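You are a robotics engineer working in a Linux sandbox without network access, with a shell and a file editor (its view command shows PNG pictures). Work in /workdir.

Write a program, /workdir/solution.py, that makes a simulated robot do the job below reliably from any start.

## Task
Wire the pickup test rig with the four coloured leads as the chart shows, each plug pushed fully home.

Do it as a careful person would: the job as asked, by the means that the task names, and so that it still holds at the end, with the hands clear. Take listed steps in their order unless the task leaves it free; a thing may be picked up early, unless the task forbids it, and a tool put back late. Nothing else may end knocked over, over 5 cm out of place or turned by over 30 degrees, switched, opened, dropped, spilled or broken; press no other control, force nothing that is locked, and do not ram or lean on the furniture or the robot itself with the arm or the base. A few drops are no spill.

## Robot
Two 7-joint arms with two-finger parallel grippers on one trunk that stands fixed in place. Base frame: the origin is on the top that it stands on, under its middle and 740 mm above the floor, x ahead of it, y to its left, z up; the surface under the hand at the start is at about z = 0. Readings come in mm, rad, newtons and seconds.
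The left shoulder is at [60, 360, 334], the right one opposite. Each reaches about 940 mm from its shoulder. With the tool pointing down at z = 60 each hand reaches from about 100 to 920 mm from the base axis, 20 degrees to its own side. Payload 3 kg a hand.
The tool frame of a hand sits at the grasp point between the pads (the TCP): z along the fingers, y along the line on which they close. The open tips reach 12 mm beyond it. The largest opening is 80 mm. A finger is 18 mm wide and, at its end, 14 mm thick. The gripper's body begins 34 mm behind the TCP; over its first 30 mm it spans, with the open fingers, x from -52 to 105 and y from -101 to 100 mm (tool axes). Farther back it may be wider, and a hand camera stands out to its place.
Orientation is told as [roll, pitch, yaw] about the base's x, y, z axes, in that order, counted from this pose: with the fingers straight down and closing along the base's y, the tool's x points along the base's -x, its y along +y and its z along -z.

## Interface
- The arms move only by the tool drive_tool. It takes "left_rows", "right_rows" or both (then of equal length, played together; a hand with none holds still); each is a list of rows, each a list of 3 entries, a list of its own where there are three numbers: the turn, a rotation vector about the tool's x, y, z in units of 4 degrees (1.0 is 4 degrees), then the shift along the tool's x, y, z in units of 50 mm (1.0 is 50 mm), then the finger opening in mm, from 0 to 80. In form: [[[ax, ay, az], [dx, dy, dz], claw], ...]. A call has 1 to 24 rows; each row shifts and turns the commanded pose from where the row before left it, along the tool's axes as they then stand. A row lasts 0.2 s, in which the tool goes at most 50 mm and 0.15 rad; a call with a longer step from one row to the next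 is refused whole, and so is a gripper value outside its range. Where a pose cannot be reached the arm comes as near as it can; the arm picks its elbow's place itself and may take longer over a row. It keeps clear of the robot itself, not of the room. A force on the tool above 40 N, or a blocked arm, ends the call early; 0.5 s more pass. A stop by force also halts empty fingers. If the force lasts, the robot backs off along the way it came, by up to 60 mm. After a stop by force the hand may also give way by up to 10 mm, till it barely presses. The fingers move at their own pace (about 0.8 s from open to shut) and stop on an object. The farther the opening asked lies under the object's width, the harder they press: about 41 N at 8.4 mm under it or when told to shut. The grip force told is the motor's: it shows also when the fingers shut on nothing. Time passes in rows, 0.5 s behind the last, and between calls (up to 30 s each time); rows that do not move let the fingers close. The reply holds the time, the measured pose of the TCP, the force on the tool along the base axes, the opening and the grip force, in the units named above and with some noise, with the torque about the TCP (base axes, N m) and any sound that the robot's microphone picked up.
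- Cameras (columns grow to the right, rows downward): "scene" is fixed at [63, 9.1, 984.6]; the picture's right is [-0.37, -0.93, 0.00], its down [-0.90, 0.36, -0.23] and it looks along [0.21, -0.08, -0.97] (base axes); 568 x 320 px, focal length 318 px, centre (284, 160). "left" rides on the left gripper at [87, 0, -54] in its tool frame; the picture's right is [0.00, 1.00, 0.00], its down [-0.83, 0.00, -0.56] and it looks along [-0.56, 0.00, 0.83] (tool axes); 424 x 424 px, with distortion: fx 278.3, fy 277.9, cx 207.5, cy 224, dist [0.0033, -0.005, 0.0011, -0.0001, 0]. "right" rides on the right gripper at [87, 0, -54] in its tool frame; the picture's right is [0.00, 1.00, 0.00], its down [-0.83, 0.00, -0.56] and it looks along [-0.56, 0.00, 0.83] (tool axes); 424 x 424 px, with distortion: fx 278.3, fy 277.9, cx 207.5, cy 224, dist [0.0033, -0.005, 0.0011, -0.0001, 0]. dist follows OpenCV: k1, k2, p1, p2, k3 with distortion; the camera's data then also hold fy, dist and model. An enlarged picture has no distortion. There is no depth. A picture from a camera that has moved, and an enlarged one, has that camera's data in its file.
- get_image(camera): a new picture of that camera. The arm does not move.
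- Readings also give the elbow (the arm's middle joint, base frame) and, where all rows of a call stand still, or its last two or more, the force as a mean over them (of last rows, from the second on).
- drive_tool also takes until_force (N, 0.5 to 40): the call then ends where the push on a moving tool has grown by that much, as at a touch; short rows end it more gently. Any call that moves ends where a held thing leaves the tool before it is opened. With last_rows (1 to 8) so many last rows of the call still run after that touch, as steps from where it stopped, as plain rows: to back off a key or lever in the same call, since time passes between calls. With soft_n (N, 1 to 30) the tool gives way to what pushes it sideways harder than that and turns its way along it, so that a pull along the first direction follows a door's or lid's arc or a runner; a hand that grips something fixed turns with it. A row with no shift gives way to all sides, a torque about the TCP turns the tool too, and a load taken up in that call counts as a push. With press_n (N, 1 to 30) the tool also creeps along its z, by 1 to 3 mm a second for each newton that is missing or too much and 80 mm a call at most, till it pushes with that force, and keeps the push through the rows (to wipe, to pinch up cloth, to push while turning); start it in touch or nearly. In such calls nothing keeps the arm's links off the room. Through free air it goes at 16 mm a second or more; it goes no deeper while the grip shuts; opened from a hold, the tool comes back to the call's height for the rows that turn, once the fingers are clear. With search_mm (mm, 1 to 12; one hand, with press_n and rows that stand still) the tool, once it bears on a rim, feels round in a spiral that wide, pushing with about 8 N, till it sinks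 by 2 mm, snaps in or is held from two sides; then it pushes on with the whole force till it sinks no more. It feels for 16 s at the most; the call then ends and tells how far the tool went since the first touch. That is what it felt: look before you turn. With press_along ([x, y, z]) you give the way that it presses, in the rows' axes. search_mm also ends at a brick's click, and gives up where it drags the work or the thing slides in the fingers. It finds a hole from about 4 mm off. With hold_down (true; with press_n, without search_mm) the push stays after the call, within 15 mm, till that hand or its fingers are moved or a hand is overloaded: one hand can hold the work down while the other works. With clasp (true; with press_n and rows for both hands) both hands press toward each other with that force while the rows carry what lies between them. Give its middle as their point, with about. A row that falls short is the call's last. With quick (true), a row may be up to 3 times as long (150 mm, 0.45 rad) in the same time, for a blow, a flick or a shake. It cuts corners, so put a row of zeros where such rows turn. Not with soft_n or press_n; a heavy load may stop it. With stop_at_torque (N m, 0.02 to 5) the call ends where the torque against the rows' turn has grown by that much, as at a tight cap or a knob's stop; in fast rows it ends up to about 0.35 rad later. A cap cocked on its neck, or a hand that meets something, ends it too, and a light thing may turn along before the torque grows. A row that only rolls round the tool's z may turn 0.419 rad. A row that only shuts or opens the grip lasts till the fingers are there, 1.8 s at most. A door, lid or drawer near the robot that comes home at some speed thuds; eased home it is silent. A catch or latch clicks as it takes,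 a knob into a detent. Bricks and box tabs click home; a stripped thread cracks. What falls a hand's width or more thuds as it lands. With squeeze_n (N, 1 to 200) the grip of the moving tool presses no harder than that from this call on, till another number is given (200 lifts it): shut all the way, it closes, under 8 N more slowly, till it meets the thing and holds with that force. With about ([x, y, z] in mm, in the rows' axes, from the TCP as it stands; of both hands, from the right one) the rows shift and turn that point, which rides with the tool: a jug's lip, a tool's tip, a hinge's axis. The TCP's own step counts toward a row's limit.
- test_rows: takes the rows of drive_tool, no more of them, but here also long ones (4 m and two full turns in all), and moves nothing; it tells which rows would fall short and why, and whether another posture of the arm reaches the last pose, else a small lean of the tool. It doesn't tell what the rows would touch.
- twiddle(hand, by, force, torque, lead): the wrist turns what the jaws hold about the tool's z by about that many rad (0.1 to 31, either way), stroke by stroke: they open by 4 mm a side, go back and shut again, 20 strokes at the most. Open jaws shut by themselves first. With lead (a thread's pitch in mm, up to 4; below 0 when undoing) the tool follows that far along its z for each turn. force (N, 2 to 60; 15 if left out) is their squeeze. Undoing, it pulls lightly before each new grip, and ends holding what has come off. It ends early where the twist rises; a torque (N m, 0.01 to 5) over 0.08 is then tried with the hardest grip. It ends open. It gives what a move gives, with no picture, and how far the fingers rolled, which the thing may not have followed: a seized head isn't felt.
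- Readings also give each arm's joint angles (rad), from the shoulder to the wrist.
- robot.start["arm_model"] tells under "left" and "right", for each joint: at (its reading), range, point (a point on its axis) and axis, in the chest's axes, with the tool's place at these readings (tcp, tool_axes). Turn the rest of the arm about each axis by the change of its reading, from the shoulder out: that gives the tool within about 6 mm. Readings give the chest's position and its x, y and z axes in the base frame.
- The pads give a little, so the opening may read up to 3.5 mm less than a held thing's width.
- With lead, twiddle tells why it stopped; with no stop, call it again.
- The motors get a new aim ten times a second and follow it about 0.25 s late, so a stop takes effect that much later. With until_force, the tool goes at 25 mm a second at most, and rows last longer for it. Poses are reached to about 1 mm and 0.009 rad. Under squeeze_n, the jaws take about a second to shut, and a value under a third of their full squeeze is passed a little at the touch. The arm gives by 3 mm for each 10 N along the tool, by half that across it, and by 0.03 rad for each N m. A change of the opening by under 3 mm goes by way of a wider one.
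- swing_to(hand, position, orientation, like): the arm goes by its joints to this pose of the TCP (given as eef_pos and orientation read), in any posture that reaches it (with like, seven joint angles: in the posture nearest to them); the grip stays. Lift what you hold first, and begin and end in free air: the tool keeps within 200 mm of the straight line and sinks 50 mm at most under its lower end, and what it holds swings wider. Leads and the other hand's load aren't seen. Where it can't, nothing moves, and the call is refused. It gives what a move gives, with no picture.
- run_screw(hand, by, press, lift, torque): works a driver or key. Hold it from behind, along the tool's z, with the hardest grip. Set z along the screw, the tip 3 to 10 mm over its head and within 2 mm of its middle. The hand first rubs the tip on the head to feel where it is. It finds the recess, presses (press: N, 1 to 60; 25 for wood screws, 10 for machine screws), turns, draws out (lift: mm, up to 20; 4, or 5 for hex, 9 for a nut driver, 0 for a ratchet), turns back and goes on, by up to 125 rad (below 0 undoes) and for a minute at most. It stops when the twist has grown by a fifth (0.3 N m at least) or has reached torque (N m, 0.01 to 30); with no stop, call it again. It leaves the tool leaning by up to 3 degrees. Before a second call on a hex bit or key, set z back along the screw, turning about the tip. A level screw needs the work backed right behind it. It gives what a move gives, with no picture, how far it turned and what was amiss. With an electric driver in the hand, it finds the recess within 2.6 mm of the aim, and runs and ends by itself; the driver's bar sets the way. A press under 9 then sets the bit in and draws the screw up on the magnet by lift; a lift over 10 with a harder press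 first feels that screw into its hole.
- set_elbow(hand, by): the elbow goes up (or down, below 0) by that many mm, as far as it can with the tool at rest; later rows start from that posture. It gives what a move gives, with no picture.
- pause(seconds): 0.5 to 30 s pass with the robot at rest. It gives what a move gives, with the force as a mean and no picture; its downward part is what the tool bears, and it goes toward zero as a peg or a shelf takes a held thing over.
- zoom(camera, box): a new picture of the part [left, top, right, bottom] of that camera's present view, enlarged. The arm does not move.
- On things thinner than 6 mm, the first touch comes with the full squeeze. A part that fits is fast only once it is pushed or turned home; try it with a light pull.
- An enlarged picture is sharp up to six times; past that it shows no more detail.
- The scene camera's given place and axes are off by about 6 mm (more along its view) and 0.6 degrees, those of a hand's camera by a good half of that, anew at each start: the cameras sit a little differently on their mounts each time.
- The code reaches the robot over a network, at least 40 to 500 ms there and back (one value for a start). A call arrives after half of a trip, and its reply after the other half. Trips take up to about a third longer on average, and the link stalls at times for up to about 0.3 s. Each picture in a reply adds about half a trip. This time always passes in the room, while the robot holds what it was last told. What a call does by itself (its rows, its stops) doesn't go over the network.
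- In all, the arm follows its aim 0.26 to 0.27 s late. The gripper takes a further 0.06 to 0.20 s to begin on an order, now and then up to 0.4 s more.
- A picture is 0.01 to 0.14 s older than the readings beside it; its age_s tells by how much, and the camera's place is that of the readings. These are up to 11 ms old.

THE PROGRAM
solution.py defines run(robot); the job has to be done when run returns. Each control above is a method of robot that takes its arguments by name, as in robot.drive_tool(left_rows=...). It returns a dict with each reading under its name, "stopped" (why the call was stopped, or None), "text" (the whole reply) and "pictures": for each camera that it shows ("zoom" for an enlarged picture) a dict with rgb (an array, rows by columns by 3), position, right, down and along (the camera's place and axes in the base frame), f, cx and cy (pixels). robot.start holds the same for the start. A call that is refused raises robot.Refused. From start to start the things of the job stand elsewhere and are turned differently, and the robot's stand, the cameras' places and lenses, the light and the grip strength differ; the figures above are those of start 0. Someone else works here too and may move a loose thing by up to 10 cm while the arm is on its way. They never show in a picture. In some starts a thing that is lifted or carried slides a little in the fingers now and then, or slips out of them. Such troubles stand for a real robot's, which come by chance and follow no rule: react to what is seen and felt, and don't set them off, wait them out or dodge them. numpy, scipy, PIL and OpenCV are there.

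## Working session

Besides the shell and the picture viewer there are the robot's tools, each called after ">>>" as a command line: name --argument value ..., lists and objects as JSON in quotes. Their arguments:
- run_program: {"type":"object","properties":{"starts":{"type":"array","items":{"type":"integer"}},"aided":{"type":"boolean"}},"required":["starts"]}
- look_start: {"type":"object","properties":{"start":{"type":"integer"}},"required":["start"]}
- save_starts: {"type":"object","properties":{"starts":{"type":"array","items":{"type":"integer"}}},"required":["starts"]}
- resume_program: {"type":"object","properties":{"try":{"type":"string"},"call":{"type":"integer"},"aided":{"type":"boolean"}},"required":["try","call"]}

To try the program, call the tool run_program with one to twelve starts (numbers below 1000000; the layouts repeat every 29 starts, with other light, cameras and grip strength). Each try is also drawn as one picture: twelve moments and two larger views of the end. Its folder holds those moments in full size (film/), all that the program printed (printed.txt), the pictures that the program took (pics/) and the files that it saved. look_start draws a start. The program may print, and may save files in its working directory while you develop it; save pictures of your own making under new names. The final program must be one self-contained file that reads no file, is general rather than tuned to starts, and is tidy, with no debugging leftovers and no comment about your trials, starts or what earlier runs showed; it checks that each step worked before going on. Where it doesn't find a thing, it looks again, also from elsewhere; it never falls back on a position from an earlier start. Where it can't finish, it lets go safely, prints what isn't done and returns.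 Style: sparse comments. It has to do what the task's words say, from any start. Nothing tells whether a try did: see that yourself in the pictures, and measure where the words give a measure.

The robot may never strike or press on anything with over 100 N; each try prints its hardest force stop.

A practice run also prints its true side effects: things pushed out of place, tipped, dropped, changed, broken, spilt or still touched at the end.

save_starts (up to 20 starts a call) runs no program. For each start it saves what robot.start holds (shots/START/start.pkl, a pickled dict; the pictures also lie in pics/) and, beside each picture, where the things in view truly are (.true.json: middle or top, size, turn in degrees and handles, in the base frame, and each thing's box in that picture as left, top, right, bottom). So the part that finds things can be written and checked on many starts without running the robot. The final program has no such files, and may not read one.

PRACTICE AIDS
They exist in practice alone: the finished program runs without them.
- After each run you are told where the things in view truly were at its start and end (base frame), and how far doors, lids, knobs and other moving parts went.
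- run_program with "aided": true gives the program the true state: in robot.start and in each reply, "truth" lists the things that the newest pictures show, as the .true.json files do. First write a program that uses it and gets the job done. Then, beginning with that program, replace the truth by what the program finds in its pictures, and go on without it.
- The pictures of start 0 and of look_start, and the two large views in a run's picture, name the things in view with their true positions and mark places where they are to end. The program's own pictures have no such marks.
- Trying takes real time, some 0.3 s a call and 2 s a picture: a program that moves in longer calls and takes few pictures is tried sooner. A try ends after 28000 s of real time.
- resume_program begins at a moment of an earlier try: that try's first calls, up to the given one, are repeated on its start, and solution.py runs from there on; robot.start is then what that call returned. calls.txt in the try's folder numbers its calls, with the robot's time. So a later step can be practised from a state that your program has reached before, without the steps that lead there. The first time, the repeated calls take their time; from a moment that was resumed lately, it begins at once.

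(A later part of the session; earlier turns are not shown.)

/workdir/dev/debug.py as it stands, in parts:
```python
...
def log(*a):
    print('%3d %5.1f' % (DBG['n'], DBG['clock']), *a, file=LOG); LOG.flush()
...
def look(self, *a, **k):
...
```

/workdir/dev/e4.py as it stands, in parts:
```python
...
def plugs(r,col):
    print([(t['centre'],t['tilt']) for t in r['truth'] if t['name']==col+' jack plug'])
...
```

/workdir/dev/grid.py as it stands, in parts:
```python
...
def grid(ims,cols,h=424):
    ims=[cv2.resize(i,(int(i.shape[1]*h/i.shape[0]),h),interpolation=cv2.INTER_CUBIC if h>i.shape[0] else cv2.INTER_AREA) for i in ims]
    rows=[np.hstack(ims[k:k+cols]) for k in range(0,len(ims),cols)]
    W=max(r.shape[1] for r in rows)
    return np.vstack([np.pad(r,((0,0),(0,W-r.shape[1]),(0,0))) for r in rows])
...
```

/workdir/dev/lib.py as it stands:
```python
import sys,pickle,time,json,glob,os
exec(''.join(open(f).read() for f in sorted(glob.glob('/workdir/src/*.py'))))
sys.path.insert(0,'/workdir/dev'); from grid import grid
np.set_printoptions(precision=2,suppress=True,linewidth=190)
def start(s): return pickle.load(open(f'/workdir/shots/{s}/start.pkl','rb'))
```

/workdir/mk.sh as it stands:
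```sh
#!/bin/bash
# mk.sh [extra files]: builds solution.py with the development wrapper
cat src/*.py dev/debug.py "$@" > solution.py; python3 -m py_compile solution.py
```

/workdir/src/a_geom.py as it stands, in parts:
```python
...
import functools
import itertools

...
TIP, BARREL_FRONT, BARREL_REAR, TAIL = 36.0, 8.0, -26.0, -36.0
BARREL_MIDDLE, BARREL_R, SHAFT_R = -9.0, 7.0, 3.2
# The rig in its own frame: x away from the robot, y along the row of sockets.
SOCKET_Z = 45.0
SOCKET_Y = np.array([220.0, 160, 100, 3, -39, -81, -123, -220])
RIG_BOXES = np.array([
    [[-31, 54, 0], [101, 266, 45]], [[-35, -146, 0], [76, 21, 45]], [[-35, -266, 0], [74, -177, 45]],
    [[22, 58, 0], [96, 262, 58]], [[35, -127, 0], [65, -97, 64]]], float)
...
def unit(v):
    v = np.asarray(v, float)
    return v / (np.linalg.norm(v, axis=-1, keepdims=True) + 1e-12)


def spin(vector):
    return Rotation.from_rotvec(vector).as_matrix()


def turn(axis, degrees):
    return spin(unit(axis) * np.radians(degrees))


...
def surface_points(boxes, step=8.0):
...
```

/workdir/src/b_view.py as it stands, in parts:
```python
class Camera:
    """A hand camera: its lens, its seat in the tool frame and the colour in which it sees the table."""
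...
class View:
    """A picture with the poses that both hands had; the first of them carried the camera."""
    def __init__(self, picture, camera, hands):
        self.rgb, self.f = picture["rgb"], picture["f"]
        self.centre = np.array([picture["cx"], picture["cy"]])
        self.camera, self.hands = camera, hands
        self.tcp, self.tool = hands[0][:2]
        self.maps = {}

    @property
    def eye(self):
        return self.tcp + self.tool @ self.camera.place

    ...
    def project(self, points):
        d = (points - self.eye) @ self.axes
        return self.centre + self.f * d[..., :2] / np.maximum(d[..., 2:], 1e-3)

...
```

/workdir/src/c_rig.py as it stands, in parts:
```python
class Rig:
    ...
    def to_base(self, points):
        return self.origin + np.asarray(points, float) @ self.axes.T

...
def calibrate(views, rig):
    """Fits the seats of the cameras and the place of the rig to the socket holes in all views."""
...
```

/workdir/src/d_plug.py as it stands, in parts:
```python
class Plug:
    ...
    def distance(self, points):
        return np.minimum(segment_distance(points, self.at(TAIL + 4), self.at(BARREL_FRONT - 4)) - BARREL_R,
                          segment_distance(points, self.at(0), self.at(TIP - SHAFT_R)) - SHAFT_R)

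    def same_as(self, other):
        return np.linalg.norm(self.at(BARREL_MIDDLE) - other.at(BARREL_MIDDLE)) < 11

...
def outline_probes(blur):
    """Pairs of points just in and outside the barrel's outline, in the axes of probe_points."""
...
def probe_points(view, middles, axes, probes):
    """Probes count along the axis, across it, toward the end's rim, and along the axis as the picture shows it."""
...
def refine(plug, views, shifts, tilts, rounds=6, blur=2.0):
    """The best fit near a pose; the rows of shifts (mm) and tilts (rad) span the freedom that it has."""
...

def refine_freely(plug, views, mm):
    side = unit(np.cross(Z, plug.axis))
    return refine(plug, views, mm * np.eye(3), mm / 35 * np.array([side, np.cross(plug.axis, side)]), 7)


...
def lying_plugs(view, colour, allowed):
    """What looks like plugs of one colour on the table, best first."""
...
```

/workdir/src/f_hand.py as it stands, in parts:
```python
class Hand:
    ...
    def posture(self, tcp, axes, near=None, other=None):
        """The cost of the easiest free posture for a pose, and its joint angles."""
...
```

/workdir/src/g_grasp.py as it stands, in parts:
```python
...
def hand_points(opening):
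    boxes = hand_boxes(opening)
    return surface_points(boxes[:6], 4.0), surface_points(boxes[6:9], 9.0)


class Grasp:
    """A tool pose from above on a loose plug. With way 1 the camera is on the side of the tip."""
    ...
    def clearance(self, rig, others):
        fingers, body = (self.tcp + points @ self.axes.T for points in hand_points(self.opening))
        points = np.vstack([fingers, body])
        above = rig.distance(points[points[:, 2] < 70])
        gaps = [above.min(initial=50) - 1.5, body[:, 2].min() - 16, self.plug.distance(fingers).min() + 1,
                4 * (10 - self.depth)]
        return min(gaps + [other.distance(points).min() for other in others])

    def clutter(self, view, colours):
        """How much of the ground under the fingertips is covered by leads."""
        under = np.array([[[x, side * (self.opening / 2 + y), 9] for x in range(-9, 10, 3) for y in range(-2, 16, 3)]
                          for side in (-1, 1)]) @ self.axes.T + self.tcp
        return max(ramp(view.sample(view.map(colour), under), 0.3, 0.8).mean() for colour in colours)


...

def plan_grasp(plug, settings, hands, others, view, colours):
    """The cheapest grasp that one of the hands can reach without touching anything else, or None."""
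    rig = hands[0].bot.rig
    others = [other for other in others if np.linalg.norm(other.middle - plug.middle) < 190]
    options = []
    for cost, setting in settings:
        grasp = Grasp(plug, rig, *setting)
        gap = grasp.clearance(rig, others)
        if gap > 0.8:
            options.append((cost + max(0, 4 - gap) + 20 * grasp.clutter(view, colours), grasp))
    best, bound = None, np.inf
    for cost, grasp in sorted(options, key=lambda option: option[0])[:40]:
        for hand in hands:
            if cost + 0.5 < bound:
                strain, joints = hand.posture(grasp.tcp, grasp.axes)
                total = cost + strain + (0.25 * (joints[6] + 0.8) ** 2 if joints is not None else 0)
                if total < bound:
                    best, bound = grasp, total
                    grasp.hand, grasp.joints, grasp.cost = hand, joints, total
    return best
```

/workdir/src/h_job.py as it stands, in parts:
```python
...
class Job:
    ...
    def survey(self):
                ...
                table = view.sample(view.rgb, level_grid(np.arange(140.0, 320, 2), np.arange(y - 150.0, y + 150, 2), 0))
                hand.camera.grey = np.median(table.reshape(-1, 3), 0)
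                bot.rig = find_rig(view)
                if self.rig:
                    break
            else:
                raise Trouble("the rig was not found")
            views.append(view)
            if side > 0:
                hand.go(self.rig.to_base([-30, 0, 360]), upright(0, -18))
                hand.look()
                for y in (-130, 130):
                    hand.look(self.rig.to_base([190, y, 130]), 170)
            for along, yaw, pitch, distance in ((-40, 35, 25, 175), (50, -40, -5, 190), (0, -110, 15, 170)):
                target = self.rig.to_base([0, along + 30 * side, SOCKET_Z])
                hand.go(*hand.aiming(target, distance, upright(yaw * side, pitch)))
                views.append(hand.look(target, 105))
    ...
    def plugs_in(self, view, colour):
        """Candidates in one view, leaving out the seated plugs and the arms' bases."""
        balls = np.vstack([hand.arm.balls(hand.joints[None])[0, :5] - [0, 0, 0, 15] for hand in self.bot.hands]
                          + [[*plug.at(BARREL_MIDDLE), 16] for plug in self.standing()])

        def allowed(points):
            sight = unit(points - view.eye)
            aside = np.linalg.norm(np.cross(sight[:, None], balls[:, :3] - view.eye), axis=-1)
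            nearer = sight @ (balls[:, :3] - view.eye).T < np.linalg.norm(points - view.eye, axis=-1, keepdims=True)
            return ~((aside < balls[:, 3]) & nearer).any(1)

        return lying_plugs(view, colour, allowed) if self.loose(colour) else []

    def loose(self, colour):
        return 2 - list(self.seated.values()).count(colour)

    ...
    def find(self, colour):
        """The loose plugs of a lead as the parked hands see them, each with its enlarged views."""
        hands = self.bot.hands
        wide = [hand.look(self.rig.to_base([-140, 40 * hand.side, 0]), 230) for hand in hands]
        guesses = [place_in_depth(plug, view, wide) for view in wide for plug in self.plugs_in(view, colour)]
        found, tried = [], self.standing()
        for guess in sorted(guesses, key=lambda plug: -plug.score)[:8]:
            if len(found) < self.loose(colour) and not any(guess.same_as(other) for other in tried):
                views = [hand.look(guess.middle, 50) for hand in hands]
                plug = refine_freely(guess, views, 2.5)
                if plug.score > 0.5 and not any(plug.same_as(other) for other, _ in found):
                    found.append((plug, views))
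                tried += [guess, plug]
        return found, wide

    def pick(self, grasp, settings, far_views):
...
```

```bash
cd /workdir && cut -c1-230 runs/014_start21/log.txt | grep -v "look " | head -70; ls runs/014_start21/pics | grep png | tr '\n' ' '
```

```text
  0   0.0 > survey []
  1   1.0      . l 2  [533.8  82.4 379.3] F [ 0.2  0.  -0.4] g 80.1 q [ 0.5 -0.   0.1  2.   0.   1.2  0.5]
  2   5.0      . l 0 swing err [-0.5 -0.1 -0.2] [419.5 329.9 499.8] F [-1.6 -0.6 -1.1] g 80.1 q [ 0.  -0.6  0.   2.2  0.   1.5 -1.9]
  3   6.0      . r 2  [ 525.9 -369.9  381.1] F [-0.7 -0.6 -0.5] g 80.1 q [-0.  -0.3  0.   2.2  0.   1.2 -0. ]
  4   9.3      . r 0 swing err [-0.4  0.  -0.6] [ 419.6 -330.   499.4] F [ 0.2 -0.2 -0.4] g 80.1 q [ 0.  -0.6  0.   2.2  0.   1.5 -1.9]
  5  13.3      . l 0 swing err [ 0.  -0.3 -0.3] [400.    9.7 299.7] F [-0.1 -0.2  0.6] g 80.1 q [0.6 0.1 0.1 2.  0.3 1.5 0.6]
  7  16.4      . l 0 swing err [ 0.1 -0.  -0.3] [376.1 -68.3 359.7] F [-1.2 -0.5  0.8] g 80.1 q [ 0.9 -0.1  0.1  2.2 -0.3  0.9  1.2]
 11  18.8      . l 0 swing err [-0.   0.5  0.1] [430.4 -61.6 132.7] F [-0.8 -0.2  0. ] g 80.1 q [0.7 0.4 0.1 2.1 0.5 0.8 1. ]
 13  20.9      . l 0 swing err [0.  0.3 0. ] [383.2  29.6 147.1] F [-0.3 -0.1 -0.8] g 80.1 q [ 0.7  0.1  0.1  2.6 -0.   0.4  0.1]
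 15  23.0      . l 0 swing err [ 0.4 -0.   0.3] [400.1 -51.9 131.9] F [ 0.8  0.  -0.2] g 80.1 q [ 0.9  0.3  0.   2.2 -0.3  0.8 -0.8]
 17  25.4      . l 0 swing err [-0.7  0.1  0.1] [419.3 330.1 500.1] F [ 1.  -0.8  0.2] g 80.1 q [ 0.  -0.6  0.   2.2  0.   1.5 -1.9]
 20  29.5      . r 0 swing err [ 0.4 -0.1  0. ] [ 400.4 -130.1  300. ] F [ 0.6 -0.3  0.3] g 80.1 q [ 0.2 -0.   0.2  2.2  0.3  1.5  0.4]
 22  32.5      . r 0 swing err [ 0.3 -0.1  0.1] [ 434.2 -159.9  132.4] F [ 0.4 -0.5 -0.1] g 80.1 q [ 0.4  0.1 -0.1  2.5  0.5  0.9  0.6]
 24  34.2      . r 0 swing err [0.  0.2 0.6] [389.5 -73.3 146.3] F [-0.7 -1.  -0.6] g 80.1 q [ 0.6  0.   0.1  2.7 -0.   0.4  0. ]
 26  36.4      . r 0 swing err [-0.  -0.2  0.2] [407.9 -91.8 131.1] F [-0.9 -0.6 -0.7] g 80.1 q [ 0.7  0.1 -0.   2.5 -0.4  0.6 -0.9]
 28  38.6      . r 0 swing err [ 0.  -0.3  0.4] [ 420.  -330.3  500.4] F [ 0.2 -0.4  0.3] g 80.1 q [ 0.  -0.6  0.   2.2  0.   1.5 -1.9]
 30  38.6 rig [409.9 -69.7   0. ] 0.04976427803209824
 30  38.6 > find [white]
 38  38.6 < find [[[<white [ 313.4 -135.3   11.8] [-0.193  0.975  0.11 ] 0.90> [v33 v34]] [<white [ 357.5 -124.    12.2] [-0.012  0.993  0.114] 0.89> [v37 v38]]] [v31 v32]]
 38  38.6       truth [([312.0, -138.0, 7.0], 90), ([357.0, -127.0, 7.0], 90)]
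 38  38.6    plan <white [ 313.4 -135.3   11.8] [-0.193  0.975  0.11 ] 0.90> <G left [ 308.8 -111.9   17.4] (24, 20.0, array([ -0. ,   0. , -78.8]), 0.2)> 1.0s
 38  38.6    plan <white [ 357.5 -124.    12.2] [-0.012  0.993  0.114] 0.89> None 0.9s
 38  38.6    plan <white [ 357.5 -124.    12.2] [-0.012  0.993  0.114] 0.89> None 3.1s
 38  38.6 > find [yellow]
 44  38.6 < find [[[<yellow [355.1 -16.2  10.4] [ 0.067 -0.997  0.048] 0.88> [v41 v42]] [<yellow [315.5 -18.3  10.1] [ 0.069 -0.997  0.026] 0.88> [v43 v44]]] [v39 v40]]
 44  38.6       truth [([314.0, -19.0, 7.0], 90), ([354.0, -17.0, 7.0], 90)]
 44  38.6    plan <yellow [355.1 -16.2  10.4] [ 0.067 -0.997  0.048] 0.88> None 0.8s
 44  38.6    plan <yellow [355.1 -16.2  10.4] [ 0.067 -0.997  0.048] 0.88> None 1.9s
 44  38.6    plan <yellow [315.5 -18.3  10.1] [ 0.069 -0.997  0.026] 0.88> <G right [316.9 -42.2  14.4] (24, 20.0, array([-4.,  0., 94.]), 3.0)> 0.7s
 44  38.6 > find [blue]
 50  38.6 < find [[[<blue [ 212.6 -208.9    8.3] [-0.595  0.803  0.005] 0.93> [v47 v48]] [<blue [ 258.3 -192.2    8.8] [-0.44   0.897  0.036] 0.91> [v49 v50]]] [v45 v46]]
 50  38.6       truth [([211.0, -209.0, 7.0], 90), ([257.0, -193.0, 7.0], 90)]
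 50  38.6    plan <blue [ 212.6 -208.9    8.3] [-0.595  0.803  0.005] 0.93> <G left [ 198.4 -189.6   12.8] (24, 20.0, array([ -0. ,   0. , -53.5]), 0.4)> 0.8s
 50  38.6    plan <blue [ 258.3 -192.2    8.8] [-0.44   0.897  0.036] 0.91> <G left [ 247.7 -170.6   12.8] (24, 20.0, array([ -0. ,   0. , -63.9]), 0.3)> 0.8s
 50  38.6 > find [red]
 56  38.6 < find [[[<red [220.9 -11.2   9.7] [ 0.247 -0.967  0.058] 0.91> [v53 v54]] [<red [259.5  -3.    9.2] [ 0.244 -0.968  0.065] 0.91> [v55 v56]]] [v51 v52]]
 56  38.6       truth [([219.0, -12.0, 7.0], 90), ([258.0, -3.0, 7.0], 90)]
 56  38.6    plan <red [220.9 -11.2   9.7] [ 0.247 -0.967  0.058] 0.91> <G right [226.9 -34.4  14.1] (24, 20.0, array([ -0. ,   0. , 104.3]), 1.4)> 0.9s
 56  38.6    plan <red [259.5  -3.    9.2] [ 0.244 -0.968  0.065] 0.91> <G right [265.3 -26.2  13.8] (24, 20.0, array([ -0. ,   0. , 104.1]), 1.4)> 1.0s
 56  38.6 real 144
000_left.png 000_right.png 000_scene.png 008_zoom.png 010_zoom.png 011_zoom.png 012_zoom.png 015_zoom.png 017_zoom.png 019_zoom.png 022_zoom.png 023_zoom.png 025_zoom.png 028_zoom.png 030_zoom.png 032_zoom.png 035_zoom.png 036_zoom.png 037_zoom.png 038_zoom.png 039_zoom.png 041_zoom.png 042_zoom.png 043_zoom.png 044_zoom.png 045_zoom.png 046_zoom.png 048_zoom.png 049_zoom.png 050_zoom.png 051_zoom.png 052_zoom.png 053_zoom.png 055_zoom.png 056_zoom.png 057_zoom.png 058_zoom.png 059_zoom.png 060_zoom.png 062_zoom.png 063_zoom.png 064_zoom.png 065_zoom.png 066_zoom.png 
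```

```bash
cd /workdir && cat >> dev/lib.py <<'E'
def load(run):
    """views of a run by call number, its rig and events"""
    d=pickle.load(open(f'/workdir/runs/{run}/dbg.pkl','rb')); files=sorted(glob.glob(f'/workdir/runs/{run}/pics/*_zoom.png'),key=lambda f:int(os.path.basename(f).split('_')[0]))
    cams={}
    for h,c in d['cams'].items(): cams[h]=Camera.__new__(Camera); vars(cams[h]).update(c)
    V={}
    for m,f in zip(d['views'],files[len(files)-len(d['views']):]):
        v=View(dict(rgb=cv2.imread(f)[...,::-1].copy(),f=m['f'],cx=m['centre'][0],cy=m['centre'][1]),cams[m['hand']],m['hands']); v.meta=m; v.file=f; V[m['n']]=v
    return V,d['rig'] and Rig(*d['rig']),d['events']
def P(d): return Plug(d['colour'],d['middle'],d['axis'],d['score'])
def draw(v,plugs,size=None):
    im=v.rgb[...,::-1].copy()
    for i,p in enumerate(plugs):
        col=[(0,255,0),(255,0,255),(255,255,0)][i%3]
        a,b=outline_probes(0); pts=v.project(probe_points(v,p.middle[None],p.axis[None],np.vstack([a,[[TIP,0,0,0],[TAIL,0,0,0]]]))[0])
        for x in pts: cv2.circle(im,tuple(np.round(x).astype(int)),1,col,-1)
    return im
E
python3 - <<'E'
exec(open('dev/lib.py').read())
ims=[]
for s in (16,21):
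    V,rig,ev=load(f'014_start{s}'); L=list(V.values())
    ims+=[v.rgb[...,::-1] for v in L[0:4]]
    F=[v for v in L if v.meta['tag']=='find']; ims+=[v.rgb[...,::-1] for v in F[:4]]
cv2.imwrite('v/a.png',grid(ims,4,340))
E
```

```text
(no output)
```

View /workdir/v/a.png

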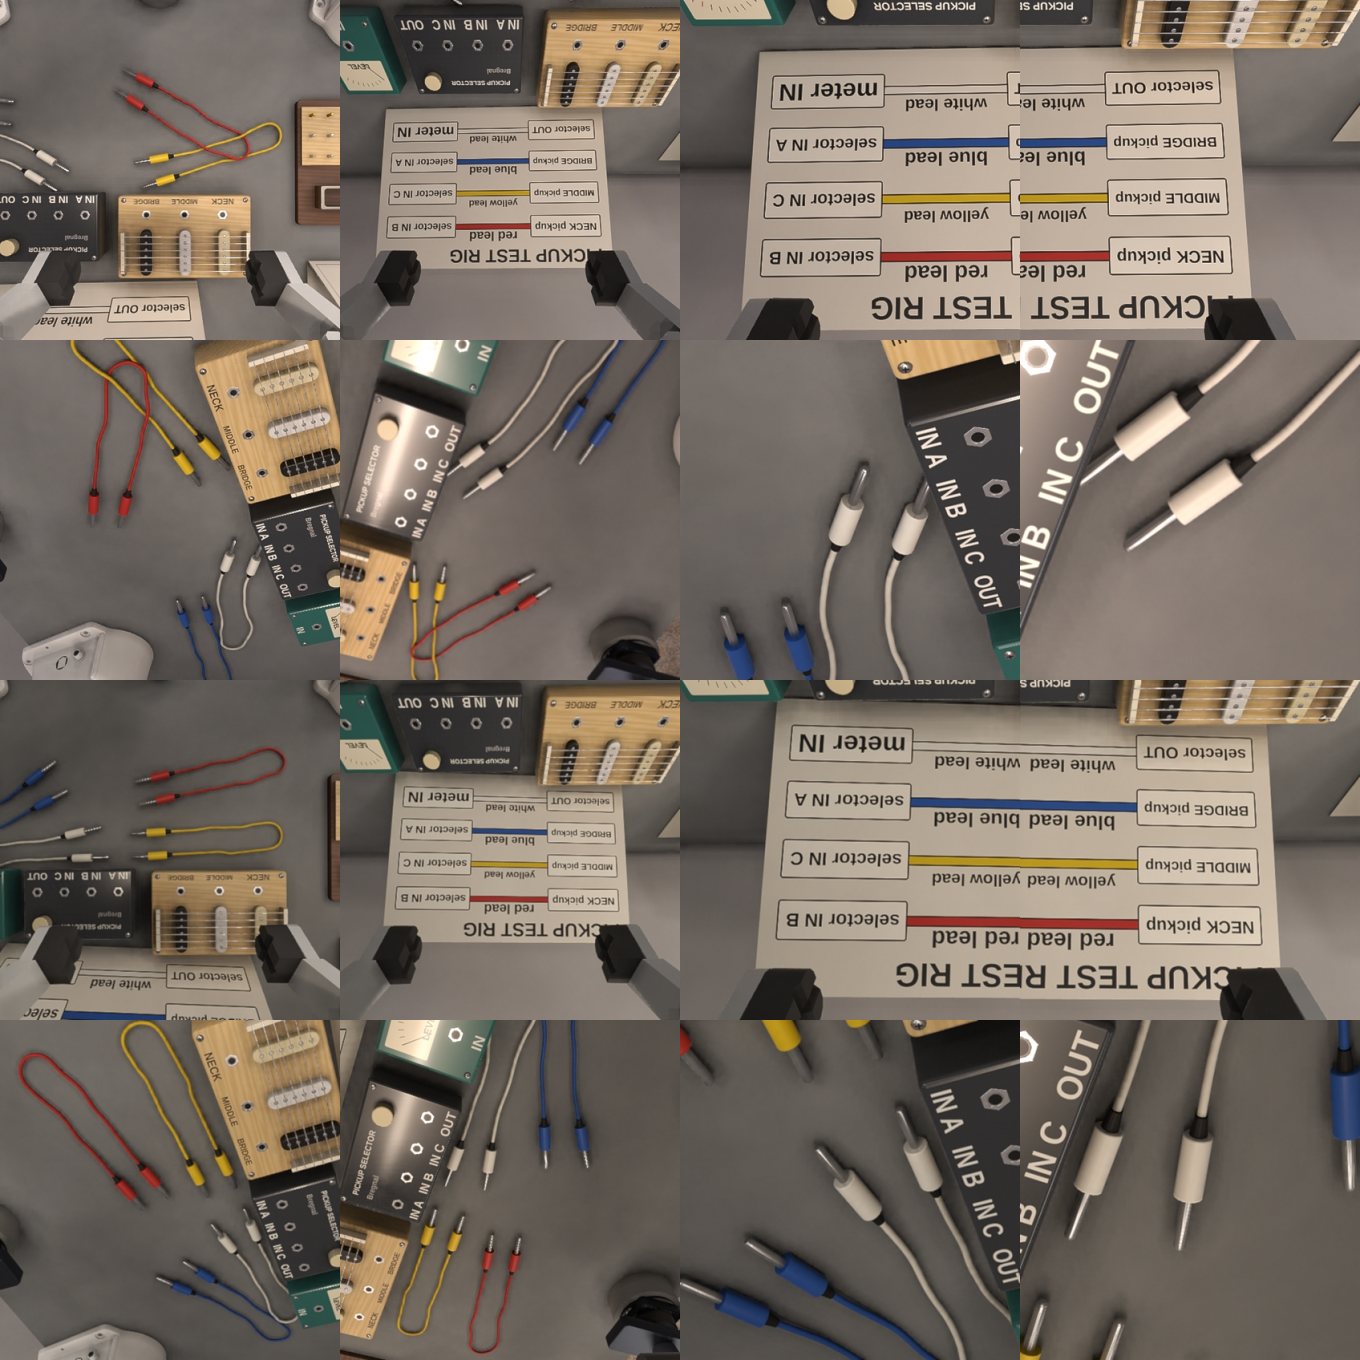

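```bash
cd /workdir && sed -i 's/^SOCKET_Z = 45.0/SOCKET_Z = 43.0/' src/a_geom.py && cat > dev/t13.py <<'E'
exec(open('dev/lib.py').read())
for s in (16,21,7):
    V,rig,ev=load(f'014_start{s}'); st=start(s); L=list(V.values())
    S=[v for v in L if v.meta['tag']=='survey']; S=S[:1]+S[4:]
    rig=calibrate(S,rig); print(rig.origin,rig.yaw,[c.place for c in {v.camera for v in S}])
    F=[v for v in L if v.meta['tag']=='find']; T=F[0].meta['truth']
    for e in ev:
        p=P(e[1]); t=min([np.array(t[1]) for t in T],key=lambda t:np.linalg.norm(t-p.middle))
        vs=[v for v in F if v.f>1200 and np.linalg.norm(v.project(p.middle)-212)<25][:2]
        if len(vs)<2: continue
        a=refine_freely(p,vs,2.5); b=refine(Plug(p.colour,p.middle*[1,1,0]+7*Z,p.axis*[1,1,0]),vs,2*np.eye(3)[:2],0.05*np.cross(Z,p.axis))
        print('  ',p.colour,a.middle-t,'%.2f %.2f'%(a.axis[2],a.score),b.middle-t,'%.2f'%b.score)
ims=[]
E_=[(0,1),(1,3),(3,2),(2,0),(4,5),(5,7),(7,6),(6,4),(0,4),(1,5),(2,6),(3,7)]
for v in [S[i] for i in (0,1,2,3,7,8)]:
    im=cv2.resize(v.rgb[...,::-1],None,fx=2,fy=2,interpolation=cv2.INTER_CUBIC)
    for b in RIG_BOXES:
        c=rig.to_base(list(itertools.product(*b.T))); 
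        for i,j in E_:
            u=(v.project(np.linspace(c[i],c[j],60))+.5)*2-.5
            for x in u: cv2.circle(im,tuple(np.round(x).astype(int)),1,(0,255,0),-1)
    ims.append(im)
cv2.imwrite('v/a.png',grid(ims,3,600))
E
python3 dev/t13.py
```

```text
[ 409.73 -119.71    0.  ] 0.073490009514584 [array([ 90.61,  -0.8 , -58.77]), array([ 88.71,   2.11, -52.67])]
   white [-0.93 -0.24 -0.44] 0.11 0.87 [-1.06 -0.32  0.  ] 0.81
   white [-1.45  0.04 -0.48] 0.11 0.89 [-1.35 -0.02  0.  ] 0.84
   yellow [ 0.38 -0.26  0.48] 0.08 0.87 [0.18 0.72 0.  ] 0.86
   yellow [-0.06 -1.22 -1.43] -0.01 0.87 [-0.31 -0.29  0.  ] 0.87
   blue [-0.42 -0.94 -1.16] 0.10 0.94 [-0.03 -0.12  0.  ] 0.88
   blue [-0.   -0.52 -1.21] 0.10 0.94 [0.44 0.36 0.  ] 0.87
   red [-0.26  0.57 -3.  ] -0.07 0.91 [0.44 0.54 0.  ] 0.83
   red [-0.11  0.25 -2.86] -0.07 0.91 [-0.06  0.3   0.  ] 0.80
[409.78 -69.72   0.  ] -0.06862763813799384 [array([ 84.7 ,   4.27, -50.39]), array([ 82.97,  -0.49, -49.16])]
   white [1.05 0.88 0.74] 0.10 0.90 [0.8  0.61 0.  ] 0.90
   white [0.41 3.22 3.31] 0.12 0.90 [-0.08  0.24  0.  ] 0.86
   yellow [ 1.21 -0.06  1.98] 0.12 0.89 [0.85 0.75 0.  ] 0.89
   yellow [1.56 0.88 1.29] 0.04 0.88 [1.27 0.63 0.  ] 0.89
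   blue [ 0.86  0.73 -1.57] -0.00 0.93 [1.44 0.78 0.  ] 0.87
   blue [ 0.6   1.45 -0.61] 0.05 0.92 [1.03 1.09 0.  ] 0.90
   red [ 1.76  0.52 -0.15] 0.07 0.90 [1.59 1.67 0.  ] 0.91
   red [1.5  0.26 0.02] 0.06 0.91 [1.19 1.42 0.  ] 0.91
[359.6  -69.67   0.  ] 0.12958212559618412 [array([ 84.15,   1.53, -51.68]), array([ 89.7 ,  -1.2 , -58.71])]
   white [-0.76 -0.09  0.33] 0.13 0.88 [-0.91 -0.99  0.  ] 0.83
   white [23.66  1.71  6.85] 0.68 0.67 [23.74  4.6   0.  ] 0.41
   yellow [-0.93  0.26 -0.15] 0.05 0.87 [-0.99  0.44  0.  ] 0.85
   yellow [-0.52 -0.77  1.21] 0.15 0.88 [-0.89  0.34  0.  ] 0.86
   blue [-0.16  0.38  0.71] 0.10 0.84 [ 0.01 -0.22  0.  ] 0.82
   blue [0.05 0.77 0.83] 0.11 0.84 [0.12 0.04 0.  ] 0.81
   red [ 0.39 -0.32  0.94] 0.13 0.89 [-0.05  0.21  0.  ] 0.87
   red [0.05 0.54 0.22] 0.01 0.88 [-0.08  0.49  0.  ] 0.87
```

View /workdir/v/a.png

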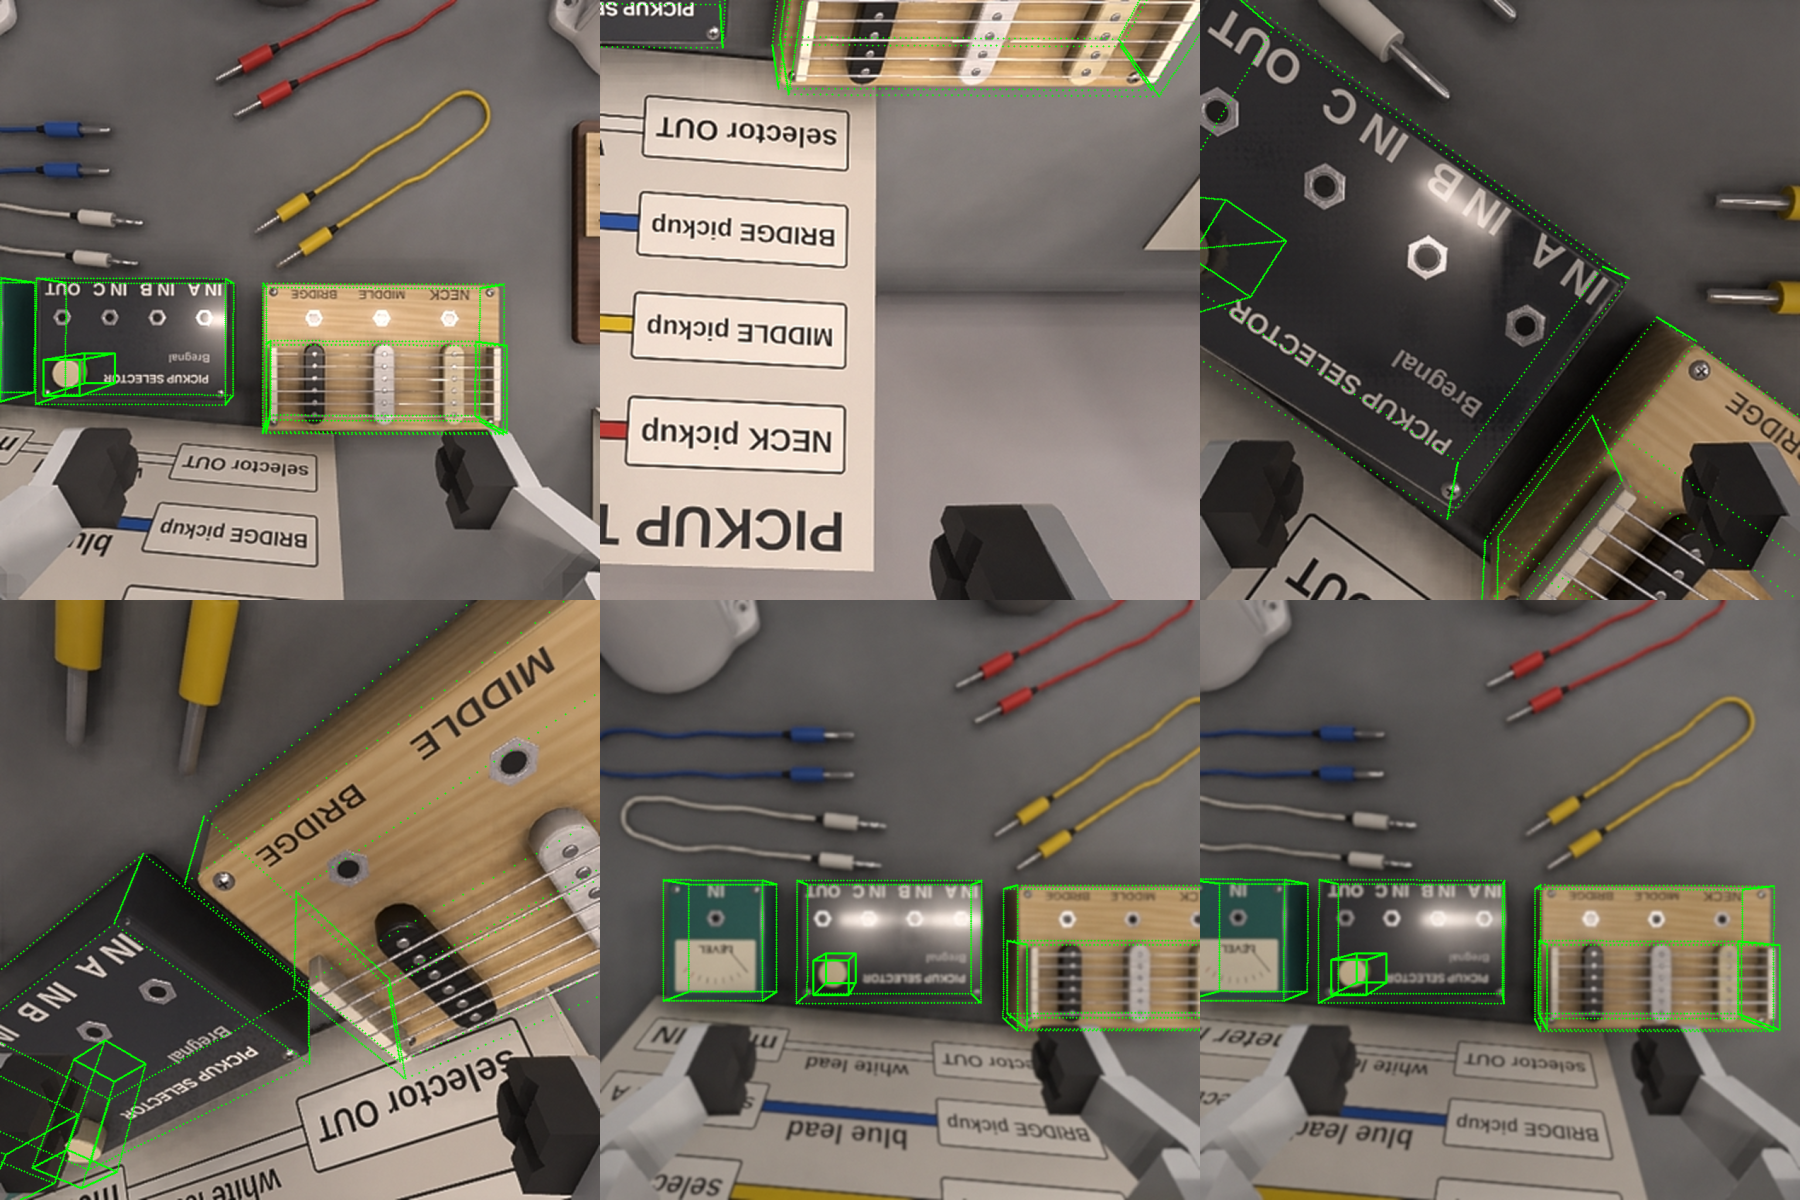

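```bash
cd /workdir && python3 - <<'E'
p='/workdir/src/d_plug.py'; s=open(p).read()
s=s.replace('''def refine_freely(plug, views, mm):
    side = unit(np.cross(Z, plug.axis))
    return refine(plug, views, mm * np.eye(3), mm / 35 * np.array([side, np.cross(plug.axis, side)]), 7)
''','''def refine_loose(plug, views, mm):
    """Fits a loose plug; it is taken to lie flat on the table unless it clearly does not."""
    side = unit(np.cross(Z, plug.axis))
    free = refine(plug, views, mm * np.eye(3), mm / 35 * np.array([side, np.cross(plug.axis, side)]), 7)
    flat = Plug(plug.colour, free.middle * [1, 1, 0] + BARREL_R * Z, free.axis * [1, 1, 0])
    flat = refine(flat, views, 2 * np.eye(3)[:2], 0.05 * side, 5)
    return flat if flat.score > free.score - 0.12 else free
''')
open(p,'w').write(s)
p='/workdir/src/g_grasp.py'; s=open(p).read()
s=s[:s.index("def plan_grasp")]+'''def plan_grasp(plug, settings, hands, others, view, colours):
    """The cheapest grasp that one of the hands can reach without touching anything else, or None."""
    rig, tickets = hands[0].bot.rig, itertools.count()
    others = [other for other in others if np.linalg.norm(other.middle - plug.middle) < 190]
    queue = sorted((cost, next(tickets), setting, None, None) for cost, setting in settings)
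    postures_left = 70
    while queue:
        cost, _, setting, hand, joints = heapq.heappop(queue)
        grasp = Grasp(plug, rig, *setting)
        if hand is None:
            gap = grasp.clearance(rig, others)
            if gap > 0.8:
                cost += max(0, 4 - gap) + 20 * grasp.clutter(view, colours) + 1
                for hand in hands:
                    heapq.heappush(queue, (cost, next(tickets), setting, hand, None))
        elif joints is not None:
            grasp.hand, grasp.joints, grasp.cost = hand, joints, cost
            return grasp
        elif postures_left:
            postures_left -= 1
            strain, joints = hand.posture(grasp.tcp, grasp.axes)
            if joints is not None:
                cost += strain + 0.25 * (joints[6] + 0.8) ** 2 - 1
                heapq.heappush(queue, (cost, next(tickets), setting, hand, joints))
    return None
'''
s=s.replace('''        points = np.vstack([fingers, body])
        above = rig.distance(points[points[:, 2] < 70])
        gaps = [above.min(initial=50) - 1.5, body[:, 2].min() - 16, self.plug.distance(fingers).min() + 1,
                4 * (10 - self.depth)]
        return min(gaps + [other.distance(points).min() for other in others])
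''','''        points = np.vstack([fingers, body])
        gap = min(rig.distance(points[points[:, 2] < 70]).min(initial=50), body[:, 2].min() - 16,
                  self.plug.distance(fingers).min() + 1, 4 * (10 - self.depth))
        for other in others if gap > 0 else []:
            near = points[np.linalg.norm(points - other.middle, axis=1) < TIP + 10]
            gap = min(gap, other.distance(near).min(initial=50))
        return gap
''').replace("surface_points(boxes[:6], 4.0), surface_points(boxes[6:9], 9.0)","surface_points(boxes[:6], 5.0), surface_points(boxes[6:9], 12.0)")
open(p,'w').write(s)
p='/workdir/src/a_geom.py'; s=open(p).read()
s=s.replace("import itertools","import heapq\nimport itertools")
s=s.replace('''def turn(axis, degrees):
    return spin(unit(axis) * np.radians(degrees))''','''def turn(axis, degrees):
    return cv2.Rodrigues(unit(axis) * np.radians(degrees))[0]''').replace("[101, 266, 45]], [[-35, -146, 0], [76, 21, 45]], [[-35, -266, 0], [74, -177, 45]]","[101, 266, 44]], [[-35, -146, 0], [76, 21, 44]], [[-35, -266, 0], [74, -177, 44]]")
open(p,'w').write(s)
p='/workdir/src/b_view.py'; s=open(p).read()
s=s.replace("self.maps = {}\n","self.maps, self.plugs = {}, {}\n")
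open(p,'w').write(s)
p='/workdir/src/h_job.py'; s=open(p).read()
s=s.replace("if side > 0:","if side * self.rig.origin[1] >= 0:").replace("refine_freely","refine_loose")
s=s.replace('''        return lying_plugs(view, colour, allowed) if self.loose(colour) else []
''','''        if colour not in view.plugs:
            view.plugs[colour] = lying_plugs(view, colour, allowed) if self.loose(colour) else []
        return view.plugs[colour]
''')
s=s.replace('''            if len(found) < self.loose(colour) and not any(guess.same_as(other) for other in tried):
                views = [hand.look(guess.middle, 50) for hand in hands]
                plug = refine_loose(guess, views, 2.5)
                if plug.score > 0.5 and not any(plug.same_as(other) for other, _ in found):
                    found.append((plug, views))
                tried += [guess, plug]
        return found, wide
''','''            sure = sum(plug.score > 0.75 for plug, _ in found)
            if sure < self.loose(colour) and not any(guess.same_as(other) for other in tried):
                views = [hand.look(guess.middle, 50) for hand in hands]
                plug = refine_loose(guess, views, 2.5)
                if plug.score > 0.5 and not any(plug.same_as(other) for other, _ in found):
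                    found.append((plug, views))
                tried += [guess, plug]
        found.sort(key=lambda item: -item[0].score)
        return [item for item in found[:self.loose(colour)] if item[0].score > found[0][0].score - 0.2], wide
''')
open(p,'w').write(s)
E
./mk.sh; cat > dev/ev.py <<'E'
# short digest of runs: python3 dev/ev.py 015
import sys,glob,re
for f in sorted(glob.glob(f'/workdir/runs/{sys.argv[1]}_start*/log.txt'),key=lambda f:int(f.split('start')[1].split('/')[0])):
    L=open(f).read().split('\n'); print('==',f.split('/')[-2],L[-2] if len(L)>1 else '')
    col='';last=None
    for l in L:
        if '> wire' in l: col=l.split('[')[1][:-1]
        m=re.match(r'\s*(\d+)\s+\S+ !! (\w+) (.*)',l)
        if m and (m[1],m[3])!=last: print('   ',m[1],col,m[2],m[3][:110]); last=(m[1],m[3])
        if 'leant' in l or 'Traceback' in l or 'Error' in l or '> relocate' in l or '> rake' in l: print('   *',col,l[:10],l[-110:])
E
```

```text
(no output)
```

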